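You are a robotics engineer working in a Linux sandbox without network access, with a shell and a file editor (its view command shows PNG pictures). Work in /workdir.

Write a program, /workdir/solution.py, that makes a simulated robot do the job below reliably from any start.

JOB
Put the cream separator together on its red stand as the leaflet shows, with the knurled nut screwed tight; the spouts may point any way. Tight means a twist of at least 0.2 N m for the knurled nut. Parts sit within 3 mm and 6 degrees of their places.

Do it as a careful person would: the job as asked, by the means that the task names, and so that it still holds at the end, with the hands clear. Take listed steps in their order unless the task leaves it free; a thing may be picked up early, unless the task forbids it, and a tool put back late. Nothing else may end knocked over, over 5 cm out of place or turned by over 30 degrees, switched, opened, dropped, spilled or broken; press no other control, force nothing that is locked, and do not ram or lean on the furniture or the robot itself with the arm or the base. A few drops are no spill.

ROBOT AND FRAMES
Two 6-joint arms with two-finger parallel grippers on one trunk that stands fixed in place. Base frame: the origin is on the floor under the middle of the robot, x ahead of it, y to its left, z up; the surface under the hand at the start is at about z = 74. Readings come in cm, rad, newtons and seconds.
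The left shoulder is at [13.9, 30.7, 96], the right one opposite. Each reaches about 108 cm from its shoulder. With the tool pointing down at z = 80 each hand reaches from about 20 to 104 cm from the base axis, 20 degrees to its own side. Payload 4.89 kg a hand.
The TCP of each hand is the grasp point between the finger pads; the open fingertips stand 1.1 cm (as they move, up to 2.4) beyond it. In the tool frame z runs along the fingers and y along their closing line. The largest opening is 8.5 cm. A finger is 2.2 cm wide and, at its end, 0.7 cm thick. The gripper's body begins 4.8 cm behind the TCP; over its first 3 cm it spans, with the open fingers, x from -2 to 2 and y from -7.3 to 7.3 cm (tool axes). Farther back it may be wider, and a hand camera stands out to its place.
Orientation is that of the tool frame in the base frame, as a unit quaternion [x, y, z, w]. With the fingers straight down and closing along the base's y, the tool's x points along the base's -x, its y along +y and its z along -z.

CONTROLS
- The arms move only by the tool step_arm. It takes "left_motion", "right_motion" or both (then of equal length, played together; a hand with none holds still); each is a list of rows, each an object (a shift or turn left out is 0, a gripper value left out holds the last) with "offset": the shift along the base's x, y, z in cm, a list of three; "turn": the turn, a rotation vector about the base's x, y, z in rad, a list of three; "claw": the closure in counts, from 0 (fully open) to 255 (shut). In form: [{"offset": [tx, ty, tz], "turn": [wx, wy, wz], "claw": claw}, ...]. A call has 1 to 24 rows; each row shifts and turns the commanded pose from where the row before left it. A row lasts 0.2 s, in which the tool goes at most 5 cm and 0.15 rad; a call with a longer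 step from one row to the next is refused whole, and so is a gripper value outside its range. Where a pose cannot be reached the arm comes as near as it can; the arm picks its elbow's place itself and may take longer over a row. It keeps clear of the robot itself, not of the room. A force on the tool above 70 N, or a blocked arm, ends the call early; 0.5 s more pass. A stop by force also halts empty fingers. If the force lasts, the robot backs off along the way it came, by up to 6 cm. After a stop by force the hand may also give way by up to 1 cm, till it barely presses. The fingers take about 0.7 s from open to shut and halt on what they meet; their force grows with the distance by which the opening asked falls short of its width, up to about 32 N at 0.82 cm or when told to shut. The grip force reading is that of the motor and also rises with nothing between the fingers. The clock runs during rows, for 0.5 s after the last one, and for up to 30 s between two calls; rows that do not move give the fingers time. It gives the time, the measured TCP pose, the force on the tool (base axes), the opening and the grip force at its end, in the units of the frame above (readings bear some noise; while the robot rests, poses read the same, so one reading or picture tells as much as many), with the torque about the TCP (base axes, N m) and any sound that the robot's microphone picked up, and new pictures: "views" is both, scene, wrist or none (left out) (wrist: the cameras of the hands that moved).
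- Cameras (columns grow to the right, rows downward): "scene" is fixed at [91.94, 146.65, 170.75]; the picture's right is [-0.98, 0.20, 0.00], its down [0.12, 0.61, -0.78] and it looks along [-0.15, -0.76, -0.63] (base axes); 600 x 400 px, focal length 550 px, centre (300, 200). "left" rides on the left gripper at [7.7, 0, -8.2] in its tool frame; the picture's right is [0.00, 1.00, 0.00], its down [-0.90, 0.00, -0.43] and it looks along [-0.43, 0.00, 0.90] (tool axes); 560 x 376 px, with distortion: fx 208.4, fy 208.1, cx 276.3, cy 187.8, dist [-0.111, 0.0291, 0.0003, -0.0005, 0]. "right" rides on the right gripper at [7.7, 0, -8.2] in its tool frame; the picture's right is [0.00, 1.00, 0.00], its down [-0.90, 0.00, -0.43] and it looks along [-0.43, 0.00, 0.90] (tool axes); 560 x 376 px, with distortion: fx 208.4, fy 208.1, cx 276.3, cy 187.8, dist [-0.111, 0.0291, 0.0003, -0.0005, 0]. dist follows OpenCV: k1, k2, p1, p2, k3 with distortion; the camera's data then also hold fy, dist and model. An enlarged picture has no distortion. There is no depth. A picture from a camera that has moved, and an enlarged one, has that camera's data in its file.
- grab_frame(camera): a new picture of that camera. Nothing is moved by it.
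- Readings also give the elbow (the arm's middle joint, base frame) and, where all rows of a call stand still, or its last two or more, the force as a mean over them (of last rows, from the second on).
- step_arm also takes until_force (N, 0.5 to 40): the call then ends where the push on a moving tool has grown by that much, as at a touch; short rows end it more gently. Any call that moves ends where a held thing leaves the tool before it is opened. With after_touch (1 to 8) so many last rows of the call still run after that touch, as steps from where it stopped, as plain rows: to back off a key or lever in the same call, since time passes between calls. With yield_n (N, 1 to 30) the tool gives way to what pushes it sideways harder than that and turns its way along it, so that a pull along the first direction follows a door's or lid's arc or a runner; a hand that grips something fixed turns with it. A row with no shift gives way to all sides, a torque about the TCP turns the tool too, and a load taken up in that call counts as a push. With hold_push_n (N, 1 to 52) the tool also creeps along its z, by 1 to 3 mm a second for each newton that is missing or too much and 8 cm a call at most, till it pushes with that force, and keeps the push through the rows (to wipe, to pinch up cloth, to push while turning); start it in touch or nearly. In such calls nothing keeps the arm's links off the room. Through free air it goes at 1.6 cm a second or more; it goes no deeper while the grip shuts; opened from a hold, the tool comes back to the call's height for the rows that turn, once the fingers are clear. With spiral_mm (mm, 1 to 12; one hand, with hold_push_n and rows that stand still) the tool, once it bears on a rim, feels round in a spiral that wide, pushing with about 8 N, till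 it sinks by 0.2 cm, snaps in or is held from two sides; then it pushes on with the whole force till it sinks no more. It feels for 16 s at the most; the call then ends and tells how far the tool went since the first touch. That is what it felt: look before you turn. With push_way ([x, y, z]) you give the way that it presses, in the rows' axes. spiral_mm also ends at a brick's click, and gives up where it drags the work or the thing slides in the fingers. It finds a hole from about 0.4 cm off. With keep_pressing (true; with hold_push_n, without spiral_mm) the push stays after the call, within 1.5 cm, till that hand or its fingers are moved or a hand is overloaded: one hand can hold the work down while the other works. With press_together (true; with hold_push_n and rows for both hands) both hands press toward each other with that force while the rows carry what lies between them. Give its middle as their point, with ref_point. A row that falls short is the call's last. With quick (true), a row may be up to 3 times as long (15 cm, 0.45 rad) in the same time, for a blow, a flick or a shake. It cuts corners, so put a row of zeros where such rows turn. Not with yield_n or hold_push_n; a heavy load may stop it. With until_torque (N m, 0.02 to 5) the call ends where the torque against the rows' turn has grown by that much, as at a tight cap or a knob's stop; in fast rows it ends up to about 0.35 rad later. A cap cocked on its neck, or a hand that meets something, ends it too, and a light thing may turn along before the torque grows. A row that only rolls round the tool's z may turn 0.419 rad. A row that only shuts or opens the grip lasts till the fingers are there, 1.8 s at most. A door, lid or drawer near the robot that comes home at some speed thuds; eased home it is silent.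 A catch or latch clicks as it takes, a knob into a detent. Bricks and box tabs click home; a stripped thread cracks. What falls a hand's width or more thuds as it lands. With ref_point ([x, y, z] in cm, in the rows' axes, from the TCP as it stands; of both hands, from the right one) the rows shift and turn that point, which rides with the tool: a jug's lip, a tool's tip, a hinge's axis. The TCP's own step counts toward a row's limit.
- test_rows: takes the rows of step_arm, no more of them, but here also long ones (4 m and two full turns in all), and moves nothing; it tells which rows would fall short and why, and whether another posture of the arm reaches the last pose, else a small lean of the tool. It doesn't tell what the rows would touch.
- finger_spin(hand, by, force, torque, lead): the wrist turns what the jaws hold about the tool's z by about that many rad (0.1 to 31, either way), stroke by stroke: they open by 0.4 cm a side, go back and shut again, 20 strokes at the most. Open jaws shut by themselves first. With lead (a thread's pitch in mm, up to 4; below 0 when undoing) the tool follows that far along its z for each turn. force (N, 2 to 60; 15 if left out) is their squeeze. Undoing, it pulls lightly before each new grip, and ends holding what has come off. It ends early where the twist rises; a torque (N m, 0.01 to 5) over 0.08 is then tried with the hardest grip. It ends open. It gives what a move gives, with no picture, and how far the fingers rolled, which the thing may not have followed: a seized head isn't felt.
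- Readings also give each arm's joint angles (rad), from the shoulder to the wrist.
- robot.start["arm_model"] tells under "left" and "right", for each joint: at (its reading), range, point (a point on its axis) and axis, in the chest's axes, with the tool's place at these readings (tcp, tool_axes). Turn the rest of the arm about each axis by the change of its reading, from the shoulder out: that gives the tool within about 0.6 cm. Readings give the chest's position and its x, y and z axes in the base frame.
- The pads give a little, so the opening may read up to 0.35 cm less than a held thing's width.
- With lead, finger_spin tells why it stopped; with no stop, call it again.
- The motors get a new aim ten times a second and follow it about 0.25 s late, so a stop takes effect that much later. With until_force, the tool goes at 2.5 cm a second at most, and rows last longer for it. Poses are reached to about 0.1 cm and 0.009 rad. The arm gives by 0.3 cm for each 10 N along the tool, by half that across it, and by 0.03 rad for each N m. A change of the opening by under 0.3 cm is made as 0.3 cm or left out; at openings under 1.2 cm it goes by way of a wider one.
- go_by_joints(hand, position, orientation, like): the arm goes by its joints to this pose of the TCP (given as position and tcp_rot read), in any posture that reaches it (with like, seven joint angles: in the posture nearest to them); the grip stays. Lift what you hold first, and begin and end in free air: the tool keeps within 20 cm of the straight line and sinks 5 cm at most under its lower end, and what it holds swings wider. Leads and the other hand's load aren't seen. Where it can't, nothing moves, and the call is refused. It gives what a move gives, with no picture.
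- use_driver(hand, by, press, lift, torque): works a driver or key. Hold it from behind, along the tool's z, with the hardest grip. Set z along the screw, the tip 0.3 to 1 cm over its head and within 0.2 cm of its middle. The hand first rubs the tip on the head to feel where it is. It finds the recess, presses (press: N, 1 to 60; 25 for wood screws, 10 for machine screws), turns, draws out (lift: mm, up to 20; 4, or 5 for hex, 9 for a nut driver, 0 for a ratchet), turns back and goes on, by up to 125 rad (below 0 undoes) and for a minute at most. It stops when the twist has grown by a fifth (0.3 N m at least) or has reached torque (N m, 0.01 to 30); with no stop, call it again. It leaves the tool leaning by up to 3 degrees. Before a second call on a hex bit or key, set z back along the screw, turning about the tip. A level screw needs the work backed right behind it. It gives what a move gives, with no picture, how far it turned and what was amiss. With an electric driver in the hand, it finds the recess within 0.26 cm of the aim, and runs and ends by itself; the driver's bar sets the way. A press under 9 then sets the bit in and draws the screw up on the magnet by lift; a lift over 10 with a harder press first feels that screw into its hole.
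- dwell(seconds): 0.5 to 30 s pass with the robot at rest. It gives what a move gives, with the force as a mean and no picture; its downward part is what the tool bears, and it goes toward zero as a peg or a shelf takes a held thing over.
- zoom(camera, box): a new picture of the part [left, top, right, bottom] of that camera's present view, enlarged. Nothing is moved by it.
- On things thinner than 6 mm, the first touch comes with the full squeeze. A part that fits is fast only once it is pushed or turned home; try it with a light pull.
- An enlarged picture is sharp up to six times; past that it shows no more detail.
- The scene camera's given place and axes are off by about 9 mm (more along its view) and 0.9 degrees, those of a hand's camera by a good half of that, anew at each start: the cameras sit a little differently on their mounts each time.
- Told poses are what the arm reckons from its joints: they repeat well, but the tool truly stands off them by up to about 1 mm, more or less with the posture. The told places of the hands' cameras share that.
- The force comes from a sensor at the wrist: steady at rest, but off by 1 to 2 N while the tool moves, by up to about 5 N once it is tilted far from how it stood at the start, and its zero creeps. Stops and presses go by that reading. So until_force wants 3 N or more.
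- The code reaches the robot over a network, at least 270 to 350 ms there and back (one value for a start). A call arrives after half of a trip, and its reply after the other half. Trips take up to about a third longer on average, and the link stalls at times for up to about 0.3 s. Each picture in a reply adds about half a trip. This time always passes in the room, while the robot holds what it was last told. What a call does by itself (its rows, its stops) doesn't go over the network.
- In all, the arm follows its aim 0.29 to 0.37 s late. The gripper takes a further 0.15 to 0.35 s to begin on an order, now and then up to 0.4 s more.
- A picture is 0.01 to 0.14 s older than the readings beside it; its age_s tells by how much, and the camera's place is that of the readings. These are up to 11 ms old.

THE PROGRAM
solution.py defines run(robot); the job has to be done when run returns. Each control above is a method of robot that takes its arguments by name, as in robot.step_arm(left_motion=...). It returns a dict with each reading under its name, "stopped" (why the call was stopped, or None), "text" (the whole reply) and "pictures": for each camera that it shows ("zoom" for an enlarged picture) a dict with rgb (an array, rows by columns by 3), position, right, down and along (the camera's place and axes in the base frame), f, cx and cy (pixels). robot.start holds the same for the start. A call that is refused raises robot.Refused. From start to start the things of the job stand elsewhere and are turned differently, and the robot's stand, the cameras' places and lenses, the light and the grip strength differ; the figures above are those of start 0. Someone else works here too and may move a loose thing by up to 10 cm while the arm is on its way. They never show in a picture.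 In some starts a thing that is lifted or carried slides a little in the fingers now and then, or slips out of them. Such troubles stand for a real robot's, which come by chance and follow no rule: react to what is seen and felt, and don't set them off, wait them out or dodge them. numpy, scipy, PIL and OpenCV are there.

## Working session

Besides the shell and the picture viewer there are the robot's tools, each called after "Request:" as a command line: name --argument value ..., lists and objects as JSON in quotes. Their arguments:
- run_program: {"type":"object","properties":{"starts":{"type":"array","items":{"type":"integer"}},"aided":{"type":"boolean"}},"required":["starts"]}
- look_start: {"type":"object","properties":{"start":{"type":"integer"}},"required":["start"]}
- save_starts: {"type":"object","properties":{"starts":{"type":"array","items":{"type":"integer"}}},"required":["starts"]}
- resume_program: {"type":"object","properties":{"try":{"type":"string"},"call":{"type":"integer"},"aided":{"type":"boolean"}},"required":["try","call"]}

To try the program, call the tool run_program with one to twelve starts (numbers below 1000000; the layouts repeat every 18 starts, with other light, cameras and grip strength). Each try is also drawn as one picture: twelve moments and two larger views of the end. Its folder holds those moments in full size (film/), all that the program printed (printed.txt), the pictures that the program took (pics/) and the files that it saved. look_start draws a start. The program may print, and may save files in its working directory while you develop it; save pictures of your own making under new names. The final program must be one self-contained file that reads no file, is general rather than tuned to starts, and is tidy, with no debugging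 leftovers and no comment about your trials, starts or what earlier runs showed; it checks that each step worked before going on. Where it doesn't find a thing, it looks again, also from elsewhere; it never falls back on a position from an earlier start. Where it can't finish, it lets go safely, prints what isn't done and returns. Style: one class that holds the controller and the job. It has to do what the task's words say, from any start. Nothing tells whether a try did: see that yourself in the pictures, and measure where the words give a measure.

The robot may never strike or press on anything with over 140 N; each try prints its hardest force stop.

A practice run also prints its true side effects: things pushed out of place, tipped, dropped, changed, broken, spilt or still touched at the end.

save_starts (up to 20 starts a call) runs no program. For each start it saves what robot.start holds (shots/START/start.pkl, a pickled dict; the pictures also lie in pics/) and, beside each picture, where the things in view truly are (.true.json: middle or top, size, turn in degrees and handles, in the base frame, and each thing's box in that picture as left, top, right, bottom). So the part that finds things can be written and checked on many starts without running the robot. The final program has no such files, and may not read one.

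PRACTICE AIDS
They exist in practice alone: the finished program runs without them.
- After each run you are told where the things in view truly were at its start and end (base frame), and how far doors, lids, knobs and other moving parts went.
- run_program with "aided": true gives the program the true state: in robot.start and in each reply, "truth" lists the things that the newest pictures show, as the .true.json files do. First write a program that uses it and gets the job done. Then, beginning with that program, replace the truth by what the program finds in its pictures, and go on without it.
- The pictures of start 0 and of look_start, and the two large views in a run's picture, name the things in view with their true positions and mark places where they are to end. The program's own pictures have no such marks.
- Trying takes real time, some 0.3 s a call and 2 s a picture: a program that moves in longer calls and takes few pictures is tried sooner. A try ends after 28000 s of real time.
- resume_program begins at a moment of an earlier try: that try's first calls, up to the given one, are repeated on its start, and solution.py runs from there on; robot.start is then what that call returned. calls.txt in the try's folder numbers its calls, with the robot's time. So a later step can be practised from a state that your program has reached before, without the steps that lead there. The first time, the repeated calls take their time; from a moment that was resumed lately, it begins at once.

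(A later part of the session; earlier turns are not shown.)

```bash
cd /workdir && ls && wc -l src/*.py && cat src/a_head.py && cat plan.py && cat build.sh
```

```text
__pycache__
build.sh
dev.py
devlib.py
e1.py
e2.py
e3.py
e4.py
e5.py
e6.py
ed.py
geo.py
mock.py
montage.py
pics
plan.py
runs
sep.py
shots
solution.py
src
start0
t1.py
t10.py
t11.py
t12.py
t13.py
t14.py
t15.py
t16.py
t17.py
t18.py
t19.py
t2.py
t3.py
t4.py
t5.py
t6.py
t7.py
t8.py
t9.py
tmp
vt.py
  176 src/a_head.py
  385 src/b_vision.py
  329 src/c_motion.py
  445 src/d_job.py
 1335 total
"""Puts the cream separator together on its red stand, in the leaflet's order.

Every part is a body of revolution, so it is found and measured by the circles that it shows
to the hand camera. Lengths are in cm. A frame is a 4 x 4 matrix; a part's frame lies in the
middle of its foot. A tool pose is (x, y, z, yaw, lean about x, lean about y), with the yaw
unwrapped so that the last wrist joint stays within its range between two poses.
"""
import itertools
from types import SimpleNamespace

import cv2
import numpy as np
from scipy.ndimage import gaussian_filter1d
from scipy.optimize import least_squares
from scipy.spatial.transform import Rotation
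from scipy.special import jv

# outline: the section (radius, height); rims: the circles that show as edges;
# rest, seat: the foot's height over the table while waiting and when fitted;
# drop: how far over its seat it is let go; push: the force that takes it home;
# onto: the part that guides it in; holder: (radius, height) of what it waits on, cues: its circles;
# grip: radius of the pinched wall (0: across the middle), lowest and highest point of the
# pads' contact, width held, opening before; pipe: (height, length) of a spout's pipe.
PARTS = {
    'stand': dict(
        outline=[(0, 0), (3.5, 0), (5.6, 7.6), (5.6, 8.1), (5.13, 8.82), (4.69, 8.82), (4.69, 7.85),
                 (1.2, 7.85), (1.2, 8.5), (.48, 8.5), (.48, 10.1), (.3, 10.24), (0, 10.24)],
        rims=[(5.13, 8.82), (4.69, 8.82), (1.2, 8.5)], rest=0),
    'bowl bottom': dict(
        outline=[(0, 0), (3.9, 0), (3.9, .45), (3.25, .45), (3.1, 1.1), (1.15, 1.1), (1.15, 3), (.8, 3),
                 (.8, 7.95), (.75, 9.3), (0, 9.3)],
        rims=[(3.9, .45), (3.1, 1.1), (.75, 9.3), (.47, 9.3)],
        rest=0, seat=8.5, onto='stand', grip=(0, 6.2, 9.3, 1.6, 4.5)),
    'rubber ring': dict(
        outline=[(3.35, 0), (3.8, 0), (3.8, .3), (3.35, .3)], rims=[(3.8, .3), (3.35, .3)],
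        rest=2, seat=8.95, drop=1.15, onto='bowl bottom', holder=(6, 2), grip=(3.575, -.4, .3, .4, 1.8)),
    'skimming disc': dict(
        outline=[(0, 0), (2.9, 0), (2.9, .25), (1.15, 2.05), (0, 2.05)],
        rims=[(2.9, .25), (1.15, 2.05), (.85, 2.05)],
        rest=2.45, seat=9.9, onto='bowl bottom', holder=(1, 5.2), grip=(0, -.6, 1, 5.76, 7.2)),
    'necked disc': dict(
        outline=[(0, 0), (2.9, 0), (2.9, .25), (1.15, 2.05), (1.15, 3.6), (0, 3.6)],
        rims=[(2.9, .25), (1.15, 3.6), (.85, 3.6)],
        rest=2.45, seat=12.4, onto='bowl bottom', holder=(1, 5.2), grip=(0, 2.25, 3.6, 2.3, 4.5)),
    'bowl hood': dict(
        outline=[(0, 0), (3.6, 0), (3.6, 3.7), (1.6, 5.73), (1.6, 7.1), (1.5, 7.2), (0, 7.2)],
        rims=[(3.6, 3.7), (3.6, 0), (1.5, 7.2), (.85, 7.2)],
        rest=0, seat=9.2, onto='bowl bottom', grip=(0, 5.9, 7.2, 3.17, 5.2)),
    'knurled nut': dict(
        outline=[(0, 0), (1.5, 0), (1.5, 1.1), (1.42, 1.2), (0, 1.2)],
        rims=[(1.42, 1.2), (.82, 1.2), (1.5, 0)],
        rest=0, seat=16.45, onto='bowl bottom', grip=(0, .25, 1.2, 2.95, 5)),
    'skim milk spout': dict(
        outline=[(5.2, 0), (5.55, 0), (5.55, 6.6), (5.45, 6.75), (5.15, 7.08), (4.9, 7.08), (5.1, 4.2),
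                 (3.25, 6.06), (3.05, 6.06), (5.2, 3.6)],
        rims=[(5.12, 7.08), (3.25, 6.06), (3.05, 6.06), (5.55, 0)],
        rest=0, seat=8.1, drop=.2, onto='stand', grip=(5.25, 5.75, 7.08, .75, 1.9), pipe=(5.05, 11.45)),
    'cream spout': dict(
        outline=[(5.2, 0), (5.55, 0), (5.55, 2.8), (5.15, 3.24), (4.9, 3.24), (5.1, 1), (1.97, 1.98),
                 (1.97, 1.7), (5.2, .5)],
        rims=[(5.15, 3.24), (1.97, 1.98), (5.55, 0)],
        rest=0, seat=14.35, drop=.2, onto='skim milk spout', grip=(5.3, 1.75, 3.24, .77, 2.2), pipe=(1.2, 10.5)),
    'float chamber': dict(
        outline=[(5.2, 0), (5.6, 0), (5.6, 4), (5.2, 4.65), (4.95, 4.65), (5.1, 1.47), (3.3, 1.47),
                 (3.3, 2.4), (3.1, 2.4), (3.1, 1.47), (0, 1.47), (0, 1.2), (5.2, 1.2)],
        rims=[(5.2, 4.65), (3.22, 2.4), (.27, 1.47), (5.6, 0)],
        rest=0, seat=17, drop=.2, onto='cream spout', grip=(5.3, 2.85, 4.65, .72, 2.2)),
    'float': dict(
        outline=[(0, 0), (2.8, 0), (2.8, 1.1), (2.73, 1.2), (.65, 1.2), (.65, 2.75), (.61, 2.8), (0, 2.8)],
        rims=[(2.73, 1.2), (2.8, 0), (.61, 2.8)],
        rest=0, seat=18.55, onto='float chamber', grip=(0, 1.45, 2.8, 1.3, 3.2)),
    'milk tank': dict(
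        outline=[(0, 0), (5.5, 0), (8.3, 4), (9.15, 7.95), (8.85, 7.95), (8, 4), (5.3, .95), (1.12, .95),
                 (1.12, 2.9), (0, 2.9)],
        rims=[(9.1, 7.95), (1.12, 2.9), (.72, 2.9)],
        rest=0, seat=21, drop=.2, onto='float chamber', grip=(8.6, 5.45, 7.95, .45, 2.4), flare=.17),
    'tap plug': dict(
        outline=[(0, 0), (.55, 0), (.55, 1.2), (.4, 1.5), (.4, 7.8), (.9, 7.8), (.9, 9.15), (.57, 9.5), (0, 9.5)],
        rims=[(.9, 9.15), (.9, 7.8)], cues=[(2.2, -.1), (1.2, 2.05)],
        rest=.8, seat=21.7, push=30, onto='milk tank', holder=(2.2, 2.9), grip=(0, 7.7, 9.5, 1.8, 4)),
}
ORDER = (['bowl bottom', 'rubber ring'] + 5 * ['skimming disc'] +
         ['necked disc', 'bowl hood', 'knurled nut', 'skim milk spout', 'cream spout',
          'float chamber', 'float', 'milk tank', 'tap plug'])
# Where a part shows its colour (radius, height), and that colour against the table's as the
# logarithms of red to green, blue to green and brightness.
STEEL = (-.18, .3, .05)
TINTS = {
    'bowl bottom': (2.3, 1.1, STEEL), 'rubber ring': (3.57, .3, (.37, 0, -.4)),
    'skimming disc': (2, 1.2, STEEL), 'necked disc': (2, 1.2, (.08, -.6, -.5)),
    'bowl hood': (2.6, 4.75, STEEL), 'knurled nut': (1.15, 1.2, (0, -.2, -.1)),
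    'skim milk spout': (4, 5.4, (-.5, .6, -1.1)), 'cream spout': (3.2, 1.65, (0, -.55, -.2)),
    'float chamber': (2, 1.47, STEEL), 'float': (1.8, 1.2, STEEL),
    'milk tank': (4, 1, STEEL), 'tap plug': (.6, 9.5, (-.05, .1, -1)),
}
LEAFLET = (21, 15.1, 26.5)     # half its width, how far back and how high its top edge is
DISC_PITCH = .5                # how much higher each skimming disc sits than the last
TIGHT = .35                    # N m on the nut; the job asks for 0.2
SLACK = .25                    # how far from its seat a fitted part may be; the job allows 0.3
TABLE = 74.0                   # first guess of the table's height
DOWN = np.diag([-1., 1., -1.])
UP = np.array([0., 0., 1.])
TURNS = np.arange(24) * np.pi / 12


def spin(vector):
    """Rotation matrices of rotation vectors."""
    vector = np.asarray(vector, float)
    return Rotation.from_rotvec(vector.reshape(-1, 3)).as_matrix().reshape(vector.shape + (3,))


def frame(origin, axes=np.eye(3)):
    origin, axes = np.asarray(origin, float), np.asarray(axes, float)
    result = np.zeros(np.broadcast_shapes(origin.shape[:-1], axes.shape[:-2]) + (4, 4))
    result[..., :3, :3], result[..., :3, 3], result[..., 3, 3] = axes, origin, 1
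    return result


def carry(frames, points):
    """Points given in these frames, as seen from outside."""
    return points @ np.swapaxes(frames[..., :3, :3], -1, -2) + frames[..., None, :3, 3]


def norm(vectors):
    return np.sqrt(np.square(vectors).sum(-1))


def unit(vectors):
    return vectors / (norm(vectors)[..., None] + 1e-9)


def circle(radius, height, angles):
    return np.stack(np.broadcast_arrays(radius * np.cos(angles), radius * np.sin(angles), height), -1)


def swing(axis):
    """Rotation vectors of the shortest turns from straight up to these axes."""
    return unit(np.cross(UP, axis)) * np.arccos(np.clip(axis[..., 2:], -1, 1))


def turned(angles):
    """Frames turned about the upright by these angles."""
    return frame(np.zeros(3), spin(np.asarray(angles)[..., None] * UP))


def tool_frames(poses):
    lean = np.concatenate([poses[..., 4:], np.zeros_like(poses[..., :1])], -1)
    return frame(poses[..., :3], spin(poses[..., 3:4] * UP) @ spin(lean) @ DOWN)


def fingertip(gap):
    """How far the fingertips stand beyond the TCP at this opening."""
    return 5.715 * np.sqrt(1 - (gap / 11.43 - .1028) ** 2) - 3.283


def extent(kind):
    """A part's radius and height."""
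    return np.max(PARTS[kind]['outline'], 0)


class Assembler:
    """Holds the controller and the job."""

    def __init__(self, robot):
        self.robot = robot
        self.state = robot.start
        self.random = np.random.default_rng(0)
        self.hand, self.helper = 'left', 'right'
        self.table = TABLE
        self.mount_error = np.zeros(6)
        self.leaflet = None
        self.stack = []
        self.waiting = []
        self.holders = []
        self.held = None
        self.sections = {kind: self.section(kind) for kind in PARTS}
RESUME = None
SLACKS = {'tap plug': 2.5}
TOP = ['skim milk spout', 'cream spout', 'float chamber', 'float', 'milk tank', 'tap plug']
def tweak(which, d):
    d.only = list(TOP)
    PARTS['tap plug']['seat'] = 23.3
    def push_in(force):
        def note(w):
            P = d.tool() @ d.held.grip; text = d.state['text']; d.close_view('tap plug', P, 1.5)
            d.say('   PUSH', w, 'foot %.2f' % (P[2, 3] - 74), d.true('tap plug', P[:3, 3]), d.true('milk tank', P[:3, 3]), '|', ' '.join(l for l in text.split('\n') if not l.startswith(('left', 'right', 'chest', 'time')))[:420])
        note('before')
        d.play([{}] * 4, hold_push_n=9 if force == 9 or which % 2 == 0 else 20, spiral_mm=4, push_way=[0, 0, -1]); note('spiral')
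        if force > 9:
            for f in (20, 35, 50):
                d.play([{}] * 10, hold_push_n=f, push_way=[0, 0, -1]); note(f)
    d.push_in = push_in
    if which in (0, 8, 9, 10, 11):
        d.only = TOP[1:]; PARTS['cream spout']['onto'] = 'stand'
        for k in TOP[1:]: PARTS[k]['seat'] -= 6.25
#!/bin/sh
cd /workdir; cat src/*.py > sep.py
if [ "$1" = final ]; then cp sep.py solution.py; else cat sep.py dev.py > solution.py; fi
python3 -m py_compile solution.py
```

```bash
cd /workdir && cat src/d_job.py
```

```text
    # ------------------------------------------------------------------ getting to know the table

    def survey(self):
        """Finds the stand, the leaflet and the parts, and measures how the hand camera sits."""
        start = [self.view_of(picture, camera) for camera, picture in self.robot.start['pictures'].items()]
        foot, _ = self.spot_stand(start)
        self.hand, self.helper = sorted(('left', 'right'), key=lambda hand: norm(self.shoulder(hand) - foot))
        self.park(self.helper)
        out = unit((foot - self.shoulder(self.hand)) * (1, 1, 0))
        views = []
        for ahead, aside in ((-14, 0), (10, 0), (0, 25), (0, -25), (-35, 0)):
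            views += self.look_at(foot + ahead * out + aside * np.cross(UP, out))
            place, redness = self.spot_stand(views[::2])
            if len(views) >= 4 and redness > .8:
                break
        else:
            raise RuntimeError('the red stand is nowhere to be seen')
        self.stack = [SimpleNamespace(kind='stand', pose=frame(place))]
        self.find_leaflet(start + views[::2])
        views += self.look_at(carry(self.leaflet, np.array([[-30., -14, 0]]))[0])
        self.measure_stand()
        for point in ((36, -24, 0), (36, 0, 0)):
            views += self.look_at(carry(self.leaflet, np.array([point], float))[0])
        self.find_leaflet(views[::2])
        self.recognise(views)
        for point in ((-38, 4, 0), (45, 12, 0), (0, -32, 0), (-35, -30, 0), (50, -30, 0)):
            if self.missing():
                views += self.look_at(carry(self.leaflet, np.array([point], float))[0])
                self.recognise(views[-6:])
        self.holders = [(*thing.pose[:2, 3], PARTS[thing.kind]['holder'][0], self.table + PARTS[thing.kind]['holder'][1])
                        for thing in self.waiting if 'holder' in PARTS[thing.kind]]

    def park(self, hand):
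        """Takes a hand out of the way, to its own side."""
        shoulder = self.shoulder(hand)
        self.travel(frame(shoulder + (42, 7 * np.sign(shoulder[1]), 19), DOWN), hand)

    def measure_stand(self):
        """Looks at the stand from near and far and from several sides, to calibrate the camera on it."""
        views = []
        for attempt in range(2):
            stand = self.stack[0].pose
            out = unit(stand[:2, 3] - self.shoulder(self.hand)[:2])
            heading = np.arctan2(out[1], out[0])
            for height, turn, aside in ((33, .4, 12), (19, 1.4, 0), (14.5, 0, 0), (19, -1.4, 0)):
                yaw = heading + turn + .3 * attempt
                point = stand[:3, 3] + circle(aside, height, yaw + np.pi / 2)
                self.travel(tool_frames(np.r_[point, yaw, 0, 0]), gap=8.5)
                views.append(self.close_view('stand', stand, 1.5))
            if self.calibrate(views):
                return
            self.mount_error, self.table = np.zeros(6), TABLE
            self.stack[0].pose = frame(self.spot_stand(views + self.look_at(stand[:3, 3]))[0])
        raise RuntimeError('the stand could not be measured')

    def search(self, kind, around):
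        """The nearest waiting part of a kind. Looks round a point, then everywhere, if none is known."""
        places = [(0, 0, 0), (36, -24, 0), (36, 2, 0), (5, -28, 0), (-28, -22, 0), (-35, 0, 0)]
        points = [around, around + (-8, 8, 0), around + (-8, -8, 0), *carry(self.leaflet, np.array(places, float))[1:]]
        views = []
        for point in [*points, None]:
            known = [thing for thing in self.waiting if thing.kind == kind]
            if known and (not views or kind not in self.missing() or len(views) >= 6):
                return min(known, key=lambda thing: norm(thing.pose[:2, 3] - self.stack[0].pose[:2, 3]))
            if point is not None:
                views += self.look_at(point, 27)
                self.recognise(views[-4:], fallen=True)
        raise LookupError('the %s is nowhere to be seen' % kind)

    # ------------------------------------------------------------------ taking a part

    def forget(self, thing):
        self.waiting = [other for other in self.waiting if other is not thing]

    def locate(self, thing, views, spread):
        """Measures a waiting part anew and tells how far from its known place it is."""
        kind, before = thing.kind, thing.pose
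        pose, quality = self.fit(kind, before, views, (spread, spread, .03, 0, 0, 0))
        if quality < .4 or not self.over_stand(before) and self.tint_match(kind, pose, views) < .05:
            self.forget(thing)
            raise RuntimeError('the %s is not where it was' % kind)
        thing.pose = pose
        return norm(pose[:3, 3] - before[:3, 3])

    def take(self, thing):
        """Looks at a waiting part from just above, pinches it and lifts it clear."""
        kind = thing.kind
        radius, low, high, width, opening = PARTS[kind]['grip']
        for _ in range(3):
            if 'pipe' in PARTS[kind]:
                self.bring_near(thing)
            grip, rise = self.plan_grip(thing), self.rise_over(kind, thing.pose)
            self.travel(frame(rise) @ thing.pose @ grip, gap=opening)
            if self.locate(thing, [self.close_view(kind, thing.pose, 1.5)], .5) < 1:
                break
        pose = thing.pose
        goal = pose @ grip
        self.play(self.rows_to(frame(rise) @ goal, pace=.5))
        if self.play(self.rows_by(goal[:3, 3] - self.tool()[:3, 3], 1.5), until_force=8):
            if self.tool()[2, 3] > goal[2, 3] + .25:
                self.play(self.rows_by(rise, 3))
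                raise RuntimeError('the fingers met something over the %s' % kind)
        back = np.linalg.inv(self.tool())
        across = unit(goal[:3, 1] * (1, 1, 0))
        wall = radius * np.sign(across @ (goal[:3, 3] - pose[:3, 3])) * across + UP * (low + high) / 2
        pinch = frame(pose[:3, 3] + wall, np.c_[np.cross(across, UP), across, UP])
        self.play([{'claw': 255}])
        if not .5 * width - .1 < self.gap() < width + .45:
            self.release(opening, rise)
            raise RuntimeError('the fingers did not close on the %s' % kind)
        self.forget(thing)
        thing.grip, thing.pinch, self.held = back @ pose, back @ pinch, thing
        self.play(self.rows_by(self.clear_of(pose), 1.5))
        self.check_hold()

    def release(self, opening, shift, hand=None):
        if (hand or self.hand) == self.hand:
            self.held = None
        self.play([{'claw': self.counts(opening)}, {}] + self.rows_by(shift, 2.5), hand)

    # ------------------------------------------------------------------ a spout that stands too far off

    def bring_near(self, spout):
        """Looks at a spout, and moves it by its pipe for as long as the fingers can't get at its wall."""
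        for _ in range(5):
            views = self.look_at(spout.pose[:3, 3] + 3 * UP, 22)
            self.locate(spout, views, 1)
            spout.pose = self.with_heading(spout.kind, spout.pose, views)
            if self.over_stand(spout.pose) or self.ways_to_take(spout)[2].max() > 1:
                return
            pinch, room = self.pipe_pinch(spout, spout.pose)
            if room > 1.2:
                self.drag(spout, pinch)
            else:
                self.swing_pipe(spout)

    def room_without(self, thing, tools, gap, **options):
        """The room at tool frames, were this waiting part not there."""
        waiting = self.waiting
        self.forget(thing)
        room = self.clearance(tools, self.hand, gap, **options)
        self.waiting = waiting
        return room

    def pipe_pinch(self, spout, pose):
        """The roomiest tool frame that pinches the end of a spout's pipe at this place, and its room."""
        height, length = PARTS[spout.kind]['pipe']
        angles = np.array(list(itertools.product(np.arange(-1.1, 1.11, .07), np.arange(-.3, .91, .07), (0, np.pi))))
        tools = pose @ frame([length - 1.4, 0, height], Rotation.from_euler('XYZ', angles).as_matrix() @ DOWN)
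        tools = tools @ frame([0, 0, -1.1])
        room = np.minimum(self.room_without(spout, tools, 4.5), self.room_without(spout, tools @ frame([0, 0, -4]), 4.5))
        return tools[np.argmax(room)], room.max()

    def drag(self, spout, pinch):
        """Pulls a spout by its pipe over the table, to where its wall can be pinched."""
        start = spout.pose
        shifts = circle(np.array([6., 8, 10, 12, 14])[:, None], 0, TURNS).reshape(-1, 3)
        costs = 0
        for share in (.4, .7, 1):
            moves = frame(share * shifts)
            room = self.room_without(spout, moves @ pinch, 4.5, near=[spout],
                                     load=carry(moves @ start, self.hull(spout.kind)))
            costs = np.maximum(costs, self.strain(room))
        for index in np.flatnonzero(costs < 900):
            spout.pose = frame(shifts[index]) @ start
            costs[index] += 2 * np.square(max(4 - self.ways_to_take(spout)[2].max(), 0))
        spout.pose, shift = start, shifts[np.argmin(costs)]
        if costs.min() > 900:
            raise RuntimeError('there is no room to pull the %s nearer' % spout.kind)
        back = -4 * pinch[:3, 2]
        self.travel(frame(back) @ pinch, gap=4.5)
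        self.play(self.rows_by(-back, 1), until_force=8)
        self.play([{'claw': 255}])
        if self.gap() > .6:
            before = self.tool()[:3, 3]
            self.play(self.rows_by(shift, 1), until_force=15)
            spout.pose = frame((self.tool()[:3, 3] - before) * (1, 1, 0)) @ start
        self.release(4.5, back)

    def swing_pipe(self, spout):
        """Turns a spout's pipe into reach by pushing it with the tap plug, and puts the plug back."""
        height, length = PARTS[spout.kind]['pipe']

        def swung(angle):
            """A spout that is pushed at its pipe turns about a point behind its middle."""
            return spout.pose @ frame([-3, 0, 0]) @ turned(angle) @ frame([3, 0, 0])

        angle = max((.4, .6, .8, 1, 1.3, -.4, -.6, -.8, -1, -1.3),
                    key=lambda angle: self.pipe_pinch(spout, swung(angle))[1] - .5 * abs(angle))
        points = carry(swung(np.linspace(-.21 * np.sign(angle), angle - .12 * np.sign(angle), 5)),
                       np.array([[length - 1.8, 0, height]]))[:, 0]
        plug = self.search('tap plug', spout.pose[:3, 3])
        plug.goal = plug.pose
        self.take(plug)
        plug.goal = plug.pose
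        way = self.plan_sweep(spout, [points[0] + 3.2 * UP, *points, points[-1] + 3.2 * UP])
        if way is not None:
            self.travel(way[0])
            if not self.play(self.rows_along(self.poses_of(way[:-1], self.hand), .15), until_force=9):
                spout.pose = swung(angle)
            self.play(self.rows_by(3.2 * UP, 1.5))
        self.seat()
        self.waiting.append(plug)
        if way is None:
            raise LookupError('the %s is out of reach' % spout.kind)

    def plan_sweep(self, spout, points):
        """Tool frames that lead the held plug's lower end through these points, if there is room."""
        leans = np.array(list(itertools.product(np.arange(-.72, .73, .04), np.arange(-.72, .73, .04), [0])))
        leans = leans[norm(leans) < .7]
        best, least = None, 900
        for turn in TURNS[::4]:
            tools = [frame(point, spin(leans)) @ turned(turn) @ frame(-.9 * UP) @ np.linalg.inv(self.held.grip)
                     for point in points]
            costs = [self.strain(self.room_without(spout, choices, 1.8)) for choices in tools]
            changes = 300 * np.square(leans[:, None] - leans).sum(-1)
            for index in range(len(points) - 2, -1, -1):
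                costs[index] += (changes + costs[index + 1]).min(1)
            picks = [np.argmin(costs[0])]
            for cost in costs[1:]:
                picks.append(np.argmin(changes[picks[-1]] + cost))
            if costs[0].min() < least:
                best, least = np.array([choices[pick] for choices, pick in zip(tools, picks)]), costs[0].min()
        return best

    # ------------------------------------------------------------------ fitting a part

    def bodies(self):
        return [(thing.kind, thing.pose) for thing in self.stack]

    def measure_held(self):
        """Measures how the part sits in the fingers and, where it shows, the part that is to guide it."""
        thing, tool = self.held, self.tool()
        pose = tool @ thing.grip
        view = self.close_view(thing.kind, pose, 1.5)
        sag = 0 if PARTS[thing.kind]['grip'][0] == 0 else .04 if thing.kind == 'rubber ring' else .08
        spread = np.array((.25, .06 + 1.5 * sag, .1 + sag, .015 + sag, .05, .02))
        pinch = tool @ thing.pinch
        pose, quality = self.fit(thing.kind, pose, [view], spread, pinch)
        if quality < .5:
            pose, quality = max((pose, quality), self.fit(thing.kind, tool @ thing.grip, [view, self.wide_view()],
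                                                          3 * spread, pinch, tries=9000), key=lambda fit: fit[1])
        self.check_hold()
        if quality > .3:
            thing.grip = np.linalg.inv(tool) @ pose

    def lower(self, distance, force):
        """Lowers the hand, the last stretch slowly, till it meets this force. Tells whether it did."""
        slow = min(distance, 1.3)
        rows = (self.rows_by(-UP * (distance - slow), 1.) if distance > slow + .01 else []) + self.rows_by(-UP * slow, .14)
        stopped = self.play(rows, until_force=force)
        self.check_hold()
        return bool(stopped)

    def height_left(self):
        """How high the held part is over its goal."""
        return (self.tool() @ self.held.grip)[2, 3] - self.held.goal[2, 3]

    def push_in(self, force):
        """Feels for the hole under the held plug and pushes the plug in with this force."""
        self.play([{}] * 4, hold_push_n=force, spiral_mm=4, push_way=[0, 0, -1])
        self.check_hold()

    def release_height(self, kind, seat):
        """How high over its seat a part is let go, where the hand can't follow it all the way down."""
        if kind == 'skimming disc':
            stem = self.stack[1].pose[2, 3] + extent('bowl bottom')[1]
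            return max(.45, stem - 4.5 - (self.tool()[2, 3] - (self.tool() @ self.held.grip)[2, 3]) - seat[2, 3])
        return PARTS[kind].get('drop', 0)

    def seat(self):
        """Carries the held part over its goal, lowers it there and lets go."""
        thing = self.held
        kind, seat, over = thing.kind, thing.goal, self.clear_of(thing.goal)
        self.travel(frame(over) @ self.plan_seating(TURNS))
        for nudge in ((0, 0), (0, 0), (.12, 0), (-.06, .1), (-.06, -.1), (.2, .15), (-.2, .15), (0, -.25)):
            self.measure_held()
            goal = frame(over + (*nudge, 0)) @ self.plan_seating(np.zeros(1))
            for _ in range(2):
                if norm((self.tool() @ thing.grip - goal @ thing.grip)[:2, 2:] @ [[0, 5], [1, 1]]).max() > .04:
                    self.play(self.rows_to(goal, pace=.4))
            short = self.release_height(kind, seat)
            touched = self.lower(self.height_left() - short + (0 if short else .5), 5)
            if 'push' in PARTS[kind]:
                self.push_in(PARTS[kind]['push'] if self.over_stand(seat) else 9)
            if not touched or self.height_left() < max(short + SLACK, 1.1 if kind == 'knurled nut' else .5):
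                break
            self.play(self.rows_by(over - UP * self.height_left(), 2))
            self.check_hold()
        else:
            raise RuntimeError('the %s does not go down onto its seat' % kind)
        thing.pose = self.tool() @ thing.grip @ frame(-UP * short)
        top = max(self.top_at(seat), thing.pose[2, 3] + extent(kind)[1])
        self.release(PARTS[kind]['grip'][4], UP * max(5, top + 5.4 - self.tool()[2, 3]))

    def inspect(self, thing, lifted=0.):
        """Measures a part on the stand and tells whether it sits in its place, or so much higher."""
        kind, others = thing.kind, self.bodies()[1:2]
        expected = frame(self.seat_of(kind)[:3, 3] + UP * lifted, spin(-swing(thing.pose[:3, 2])) @ thing.pose[:3, :3])
        for again in (True,) if kind == 'rubber ring' else (False, True):
            if again:
                self.aim_at(expected[:3, 3] + UP * extent(kind)[1], 13)
            view = self.close_view(kind, expected, 1.5)
            thing.pose, quality = self.fit(kind, expected, [view], (.12, .12, .15, .02, .02, 0), others=others)
            if again and quality < .6:
                pose, better = self.fit(kind, expected @ frame(UP), [view], (.5, .5, 1.5, .12, .12, 0),
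                                        others=others, tries=9000)
                if better > quality + .1:
                    thing.pose, quality = pose, better
            miss = thing.pose[:3, 3] - expected[:3, 3]
            if (quality > (.35 if again else .6) and max(norm(miss[:2]), abs(miss[2])) < SLACK and
                    thing.pose[2, 2] > np.cos(.07) and (kind != 'rubber ring' or self.shows_rubber(view, expected))):
                return True
        return False

    def shows_rubber(self, view, pose):
        """Whether the ring's red shows all round this place, whose steel has edges much like the ring's."""
        points = carry(pose, circle(*TINTS['rubber ring'][:2], np.arange(36) * np.pi / 18))
        redness = self.colours(view, points, self.bodies()[1:2])[:, 0]
        return np.sum(redness > .5) > .85 * np.isfinite(redness).sum()

    def add(self, kind):
        """Fits the next part, trying again when it has been moved, is lost or sits badly."""
        around, thing = self.stack[0].pose[:3, 3], None
        for _ in range(7):
            try:
                if self.held is None:
                    if not any(thing is other for other in self.waiting):
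                        thing = self.search(kind, around)
                    around, thing.goal = thing.pose[:3, 3], self.seat_of(kind)
                    self.take(thing)
                self.seat()
                if self.inspect(thing, .85 if kind == 'knurled nut' else 0):
                    self.stack.append(thing)
                    return
                self.waiting.append(thing)
            except RuntimeError as trouble:
                print('Trying again:', trouble)
                if self.held is None and thing is not None and hasattr(thing, 'grip'):
                    around = (self.tool() @ thing.grip)[:3, 3]
        raise LookupError('the %s could not be fitted' % kind)

    # ------------------------------------------------------------------ the nut

    def hold_hood(self, turning):
        """The other hand takes the hood from the side and presses it down, so that the bowl can't turn."""
        hood = frame(next(thing for thing in self.stack if thing.kind == 'bowl hood').pose[:3, 3])
        grips, tilts = self.grips(0, 1, 3.7, 7.2, (1, 1.1, 1.15, 1.2, 1.25, 1.3, 1.35))
        tools = (hood @ turned(np.arange(72) * np.pi / 36)[None] @ grips[:, None]).reshape(-1, 4, 4)
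        back = frame([0, 0, -7])
        room = np.minimum(self.clearance(tools, self.helper, 8.5, near=self.stack),
                          self.clearance(tools @ back, self.helper, 8.5, near=self.stack))
        balls, radii, _, _ = self.arm(tools, self.helper, 7.2)
        sweep, sizes, _, _ = self.arm(turning, self.hand, 4.2)
        apart = norm(balls[:, :15, None, None] - sweep[:, :11]) - radii[:15, None, None] - sizes[:11]
        costs = self.strain(room) + 25 * (apart.min((1, 3)) < .9).mean(1) + 3 * np.repeat(tilts, 72)
        if costs.min() > 900:
            raise LookupError('the other hand can not reach the hood')
        goal = tools[np.argmin(costs)]
        self.travel(goal @ back, self.helper, 8.5)
        if self.play(self.rows_by(goal[:3, 3] - self.tool(self.helper)[:3, 3], 1), self.helper, until_force=10):
            if norm(goal[:3, 3] - self.tool(self.helper)[:3, 3]) > 1:
                raise RuntimeError('the other hand met something on its way to the hood')
        self.play([{'claw': 255}], self.helper)
        if abs(self.gap(self.helper) - 7.1) > .5:
            raise RuntimeError('the other hand did not close on the hood')
        self.play(self.rows_by(-.8 * UP, .2), self.helper)

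    def roll_rows(self, angle, step):
        count = max(1, int(np.ceil(abs(angle) / step)))
        return [{'turn': (self.tool()[:3, 2] * angle / count).tolist()} for _ in range(count)]

    def screw_down(self, nut, tools):
        """Turns the nut stroke by stroke till it takes the twist asked for. Tells whether it does."""
        poses = self.poses_of(tools, self.hand)
        order = np.argsort(poses[:, 3])
        free = np.r_[False, self.clearance(tools[order], self.hand, 4.2, near=self.stack + [nut]) > .8, False]
        first, last = max(np.flatnonzero(np.diff(free)).reshape(-1, 2), key=np.ptp, default=(0, 0))
        if last - first < 4:
            raise RuntimeError('there is no room to turn the nut')
        begin, stroke = tools[order[last - 1]], poses[order[last - 1], 3] - poses[order[first], 3]
        self.travel(frame(5 * UP) @ begin, gap=4.4)
        self.play(self.rows_by(begin[:3, 3] + .1 * UP - self.tool()[:3, 3], 1.5), until_force=8)
        snug = False
        for count in range(int(80 / stroke) + 2):
            idle = self.state[self.hand + '_torque'][2]
            self.play([{'claw': 255}])
            if abs(self.gap() - 2.95) > .4:
                raise RuntimeError('the fingers did not close on the nut')
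            if count == 0:
                self.play(self.rows_by(-.2 * UP, .1))
            if snug and self.twist_home(min(stroke, 1.8), idle):
                return True
            yaw = self.poses_of(self.tool()[None], self.hand)[0, 3]
            snug = bool(self.play(self.roll_rows(yaw - poses[order[first], 3], .3), until_torque=.15))
            yaw = self.poses_of(self.tool()[None], self.hand)[0, 3]
            self.play([{'claw': self.counts(4.2)}] + self.roll_rows(yaw - poses[order[last - 1], 3], .41))
        return False

    def twist_home(self, angle, idle):
        """Turns on in small steps, by this angle at most, till the wrist at rest bears the twist asked for."""
        for _ in range(int(angle / .12)):
            self.play(self.roll_rows(.12, .06))
            if self.state[self.hand + '_torque'][2] - idle > TIGHT:
                return True
        return False

    def tighten(self):
        """Screws the nut tight while the other hand keeps the bowl from turning."""
        nut = self.stack.pop()
        grip = self.grips(0, .35, 1.2, 2.95, (0,))[0][0]
        turning = self.seat_of(nut.kind) @ turned(np.arange(48) * np.pi / 24) @ grip
        for _ in range(3):
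            tight = False
            try:
                self.hold_hood(turning)
                tight = self.screw_down(nut, turning)
            except RuntimeError as trouble:
                print('Trying again:', trouble)
            self.release(5, 6 * UP)
            if norm(self.tool(self.helper)[:2, 3] - nut.pose[:2, 3]) < 8:
                self.release(8.5, -8 * self.tool(self.helper)[:3, 2], self.helper)
            if self.inspect(nut) and tight:
                self.stack.append(nut)
                self.park(self.helper)
                return
        raise LookupError('the nut could not be screwed tight')

    # ------------------------------------------------------------------ the job

    def run(self):
        try:
            self.survey()
            for kind in ORDER:
                self.add(kind)
                if kind == 'knurled nut':
                    self.tighten()
            print('The separator is put together.')
        except (LookupError, RuntimeError, self.robot.Refused) as trouble:
            print('Not finished: %s. Not fitted: %s.' % (trouble, ', '.join(ORDER[max(len(self.stack) - 1, 0):])))


def run(robot):
    Assembler(robot).run()
```

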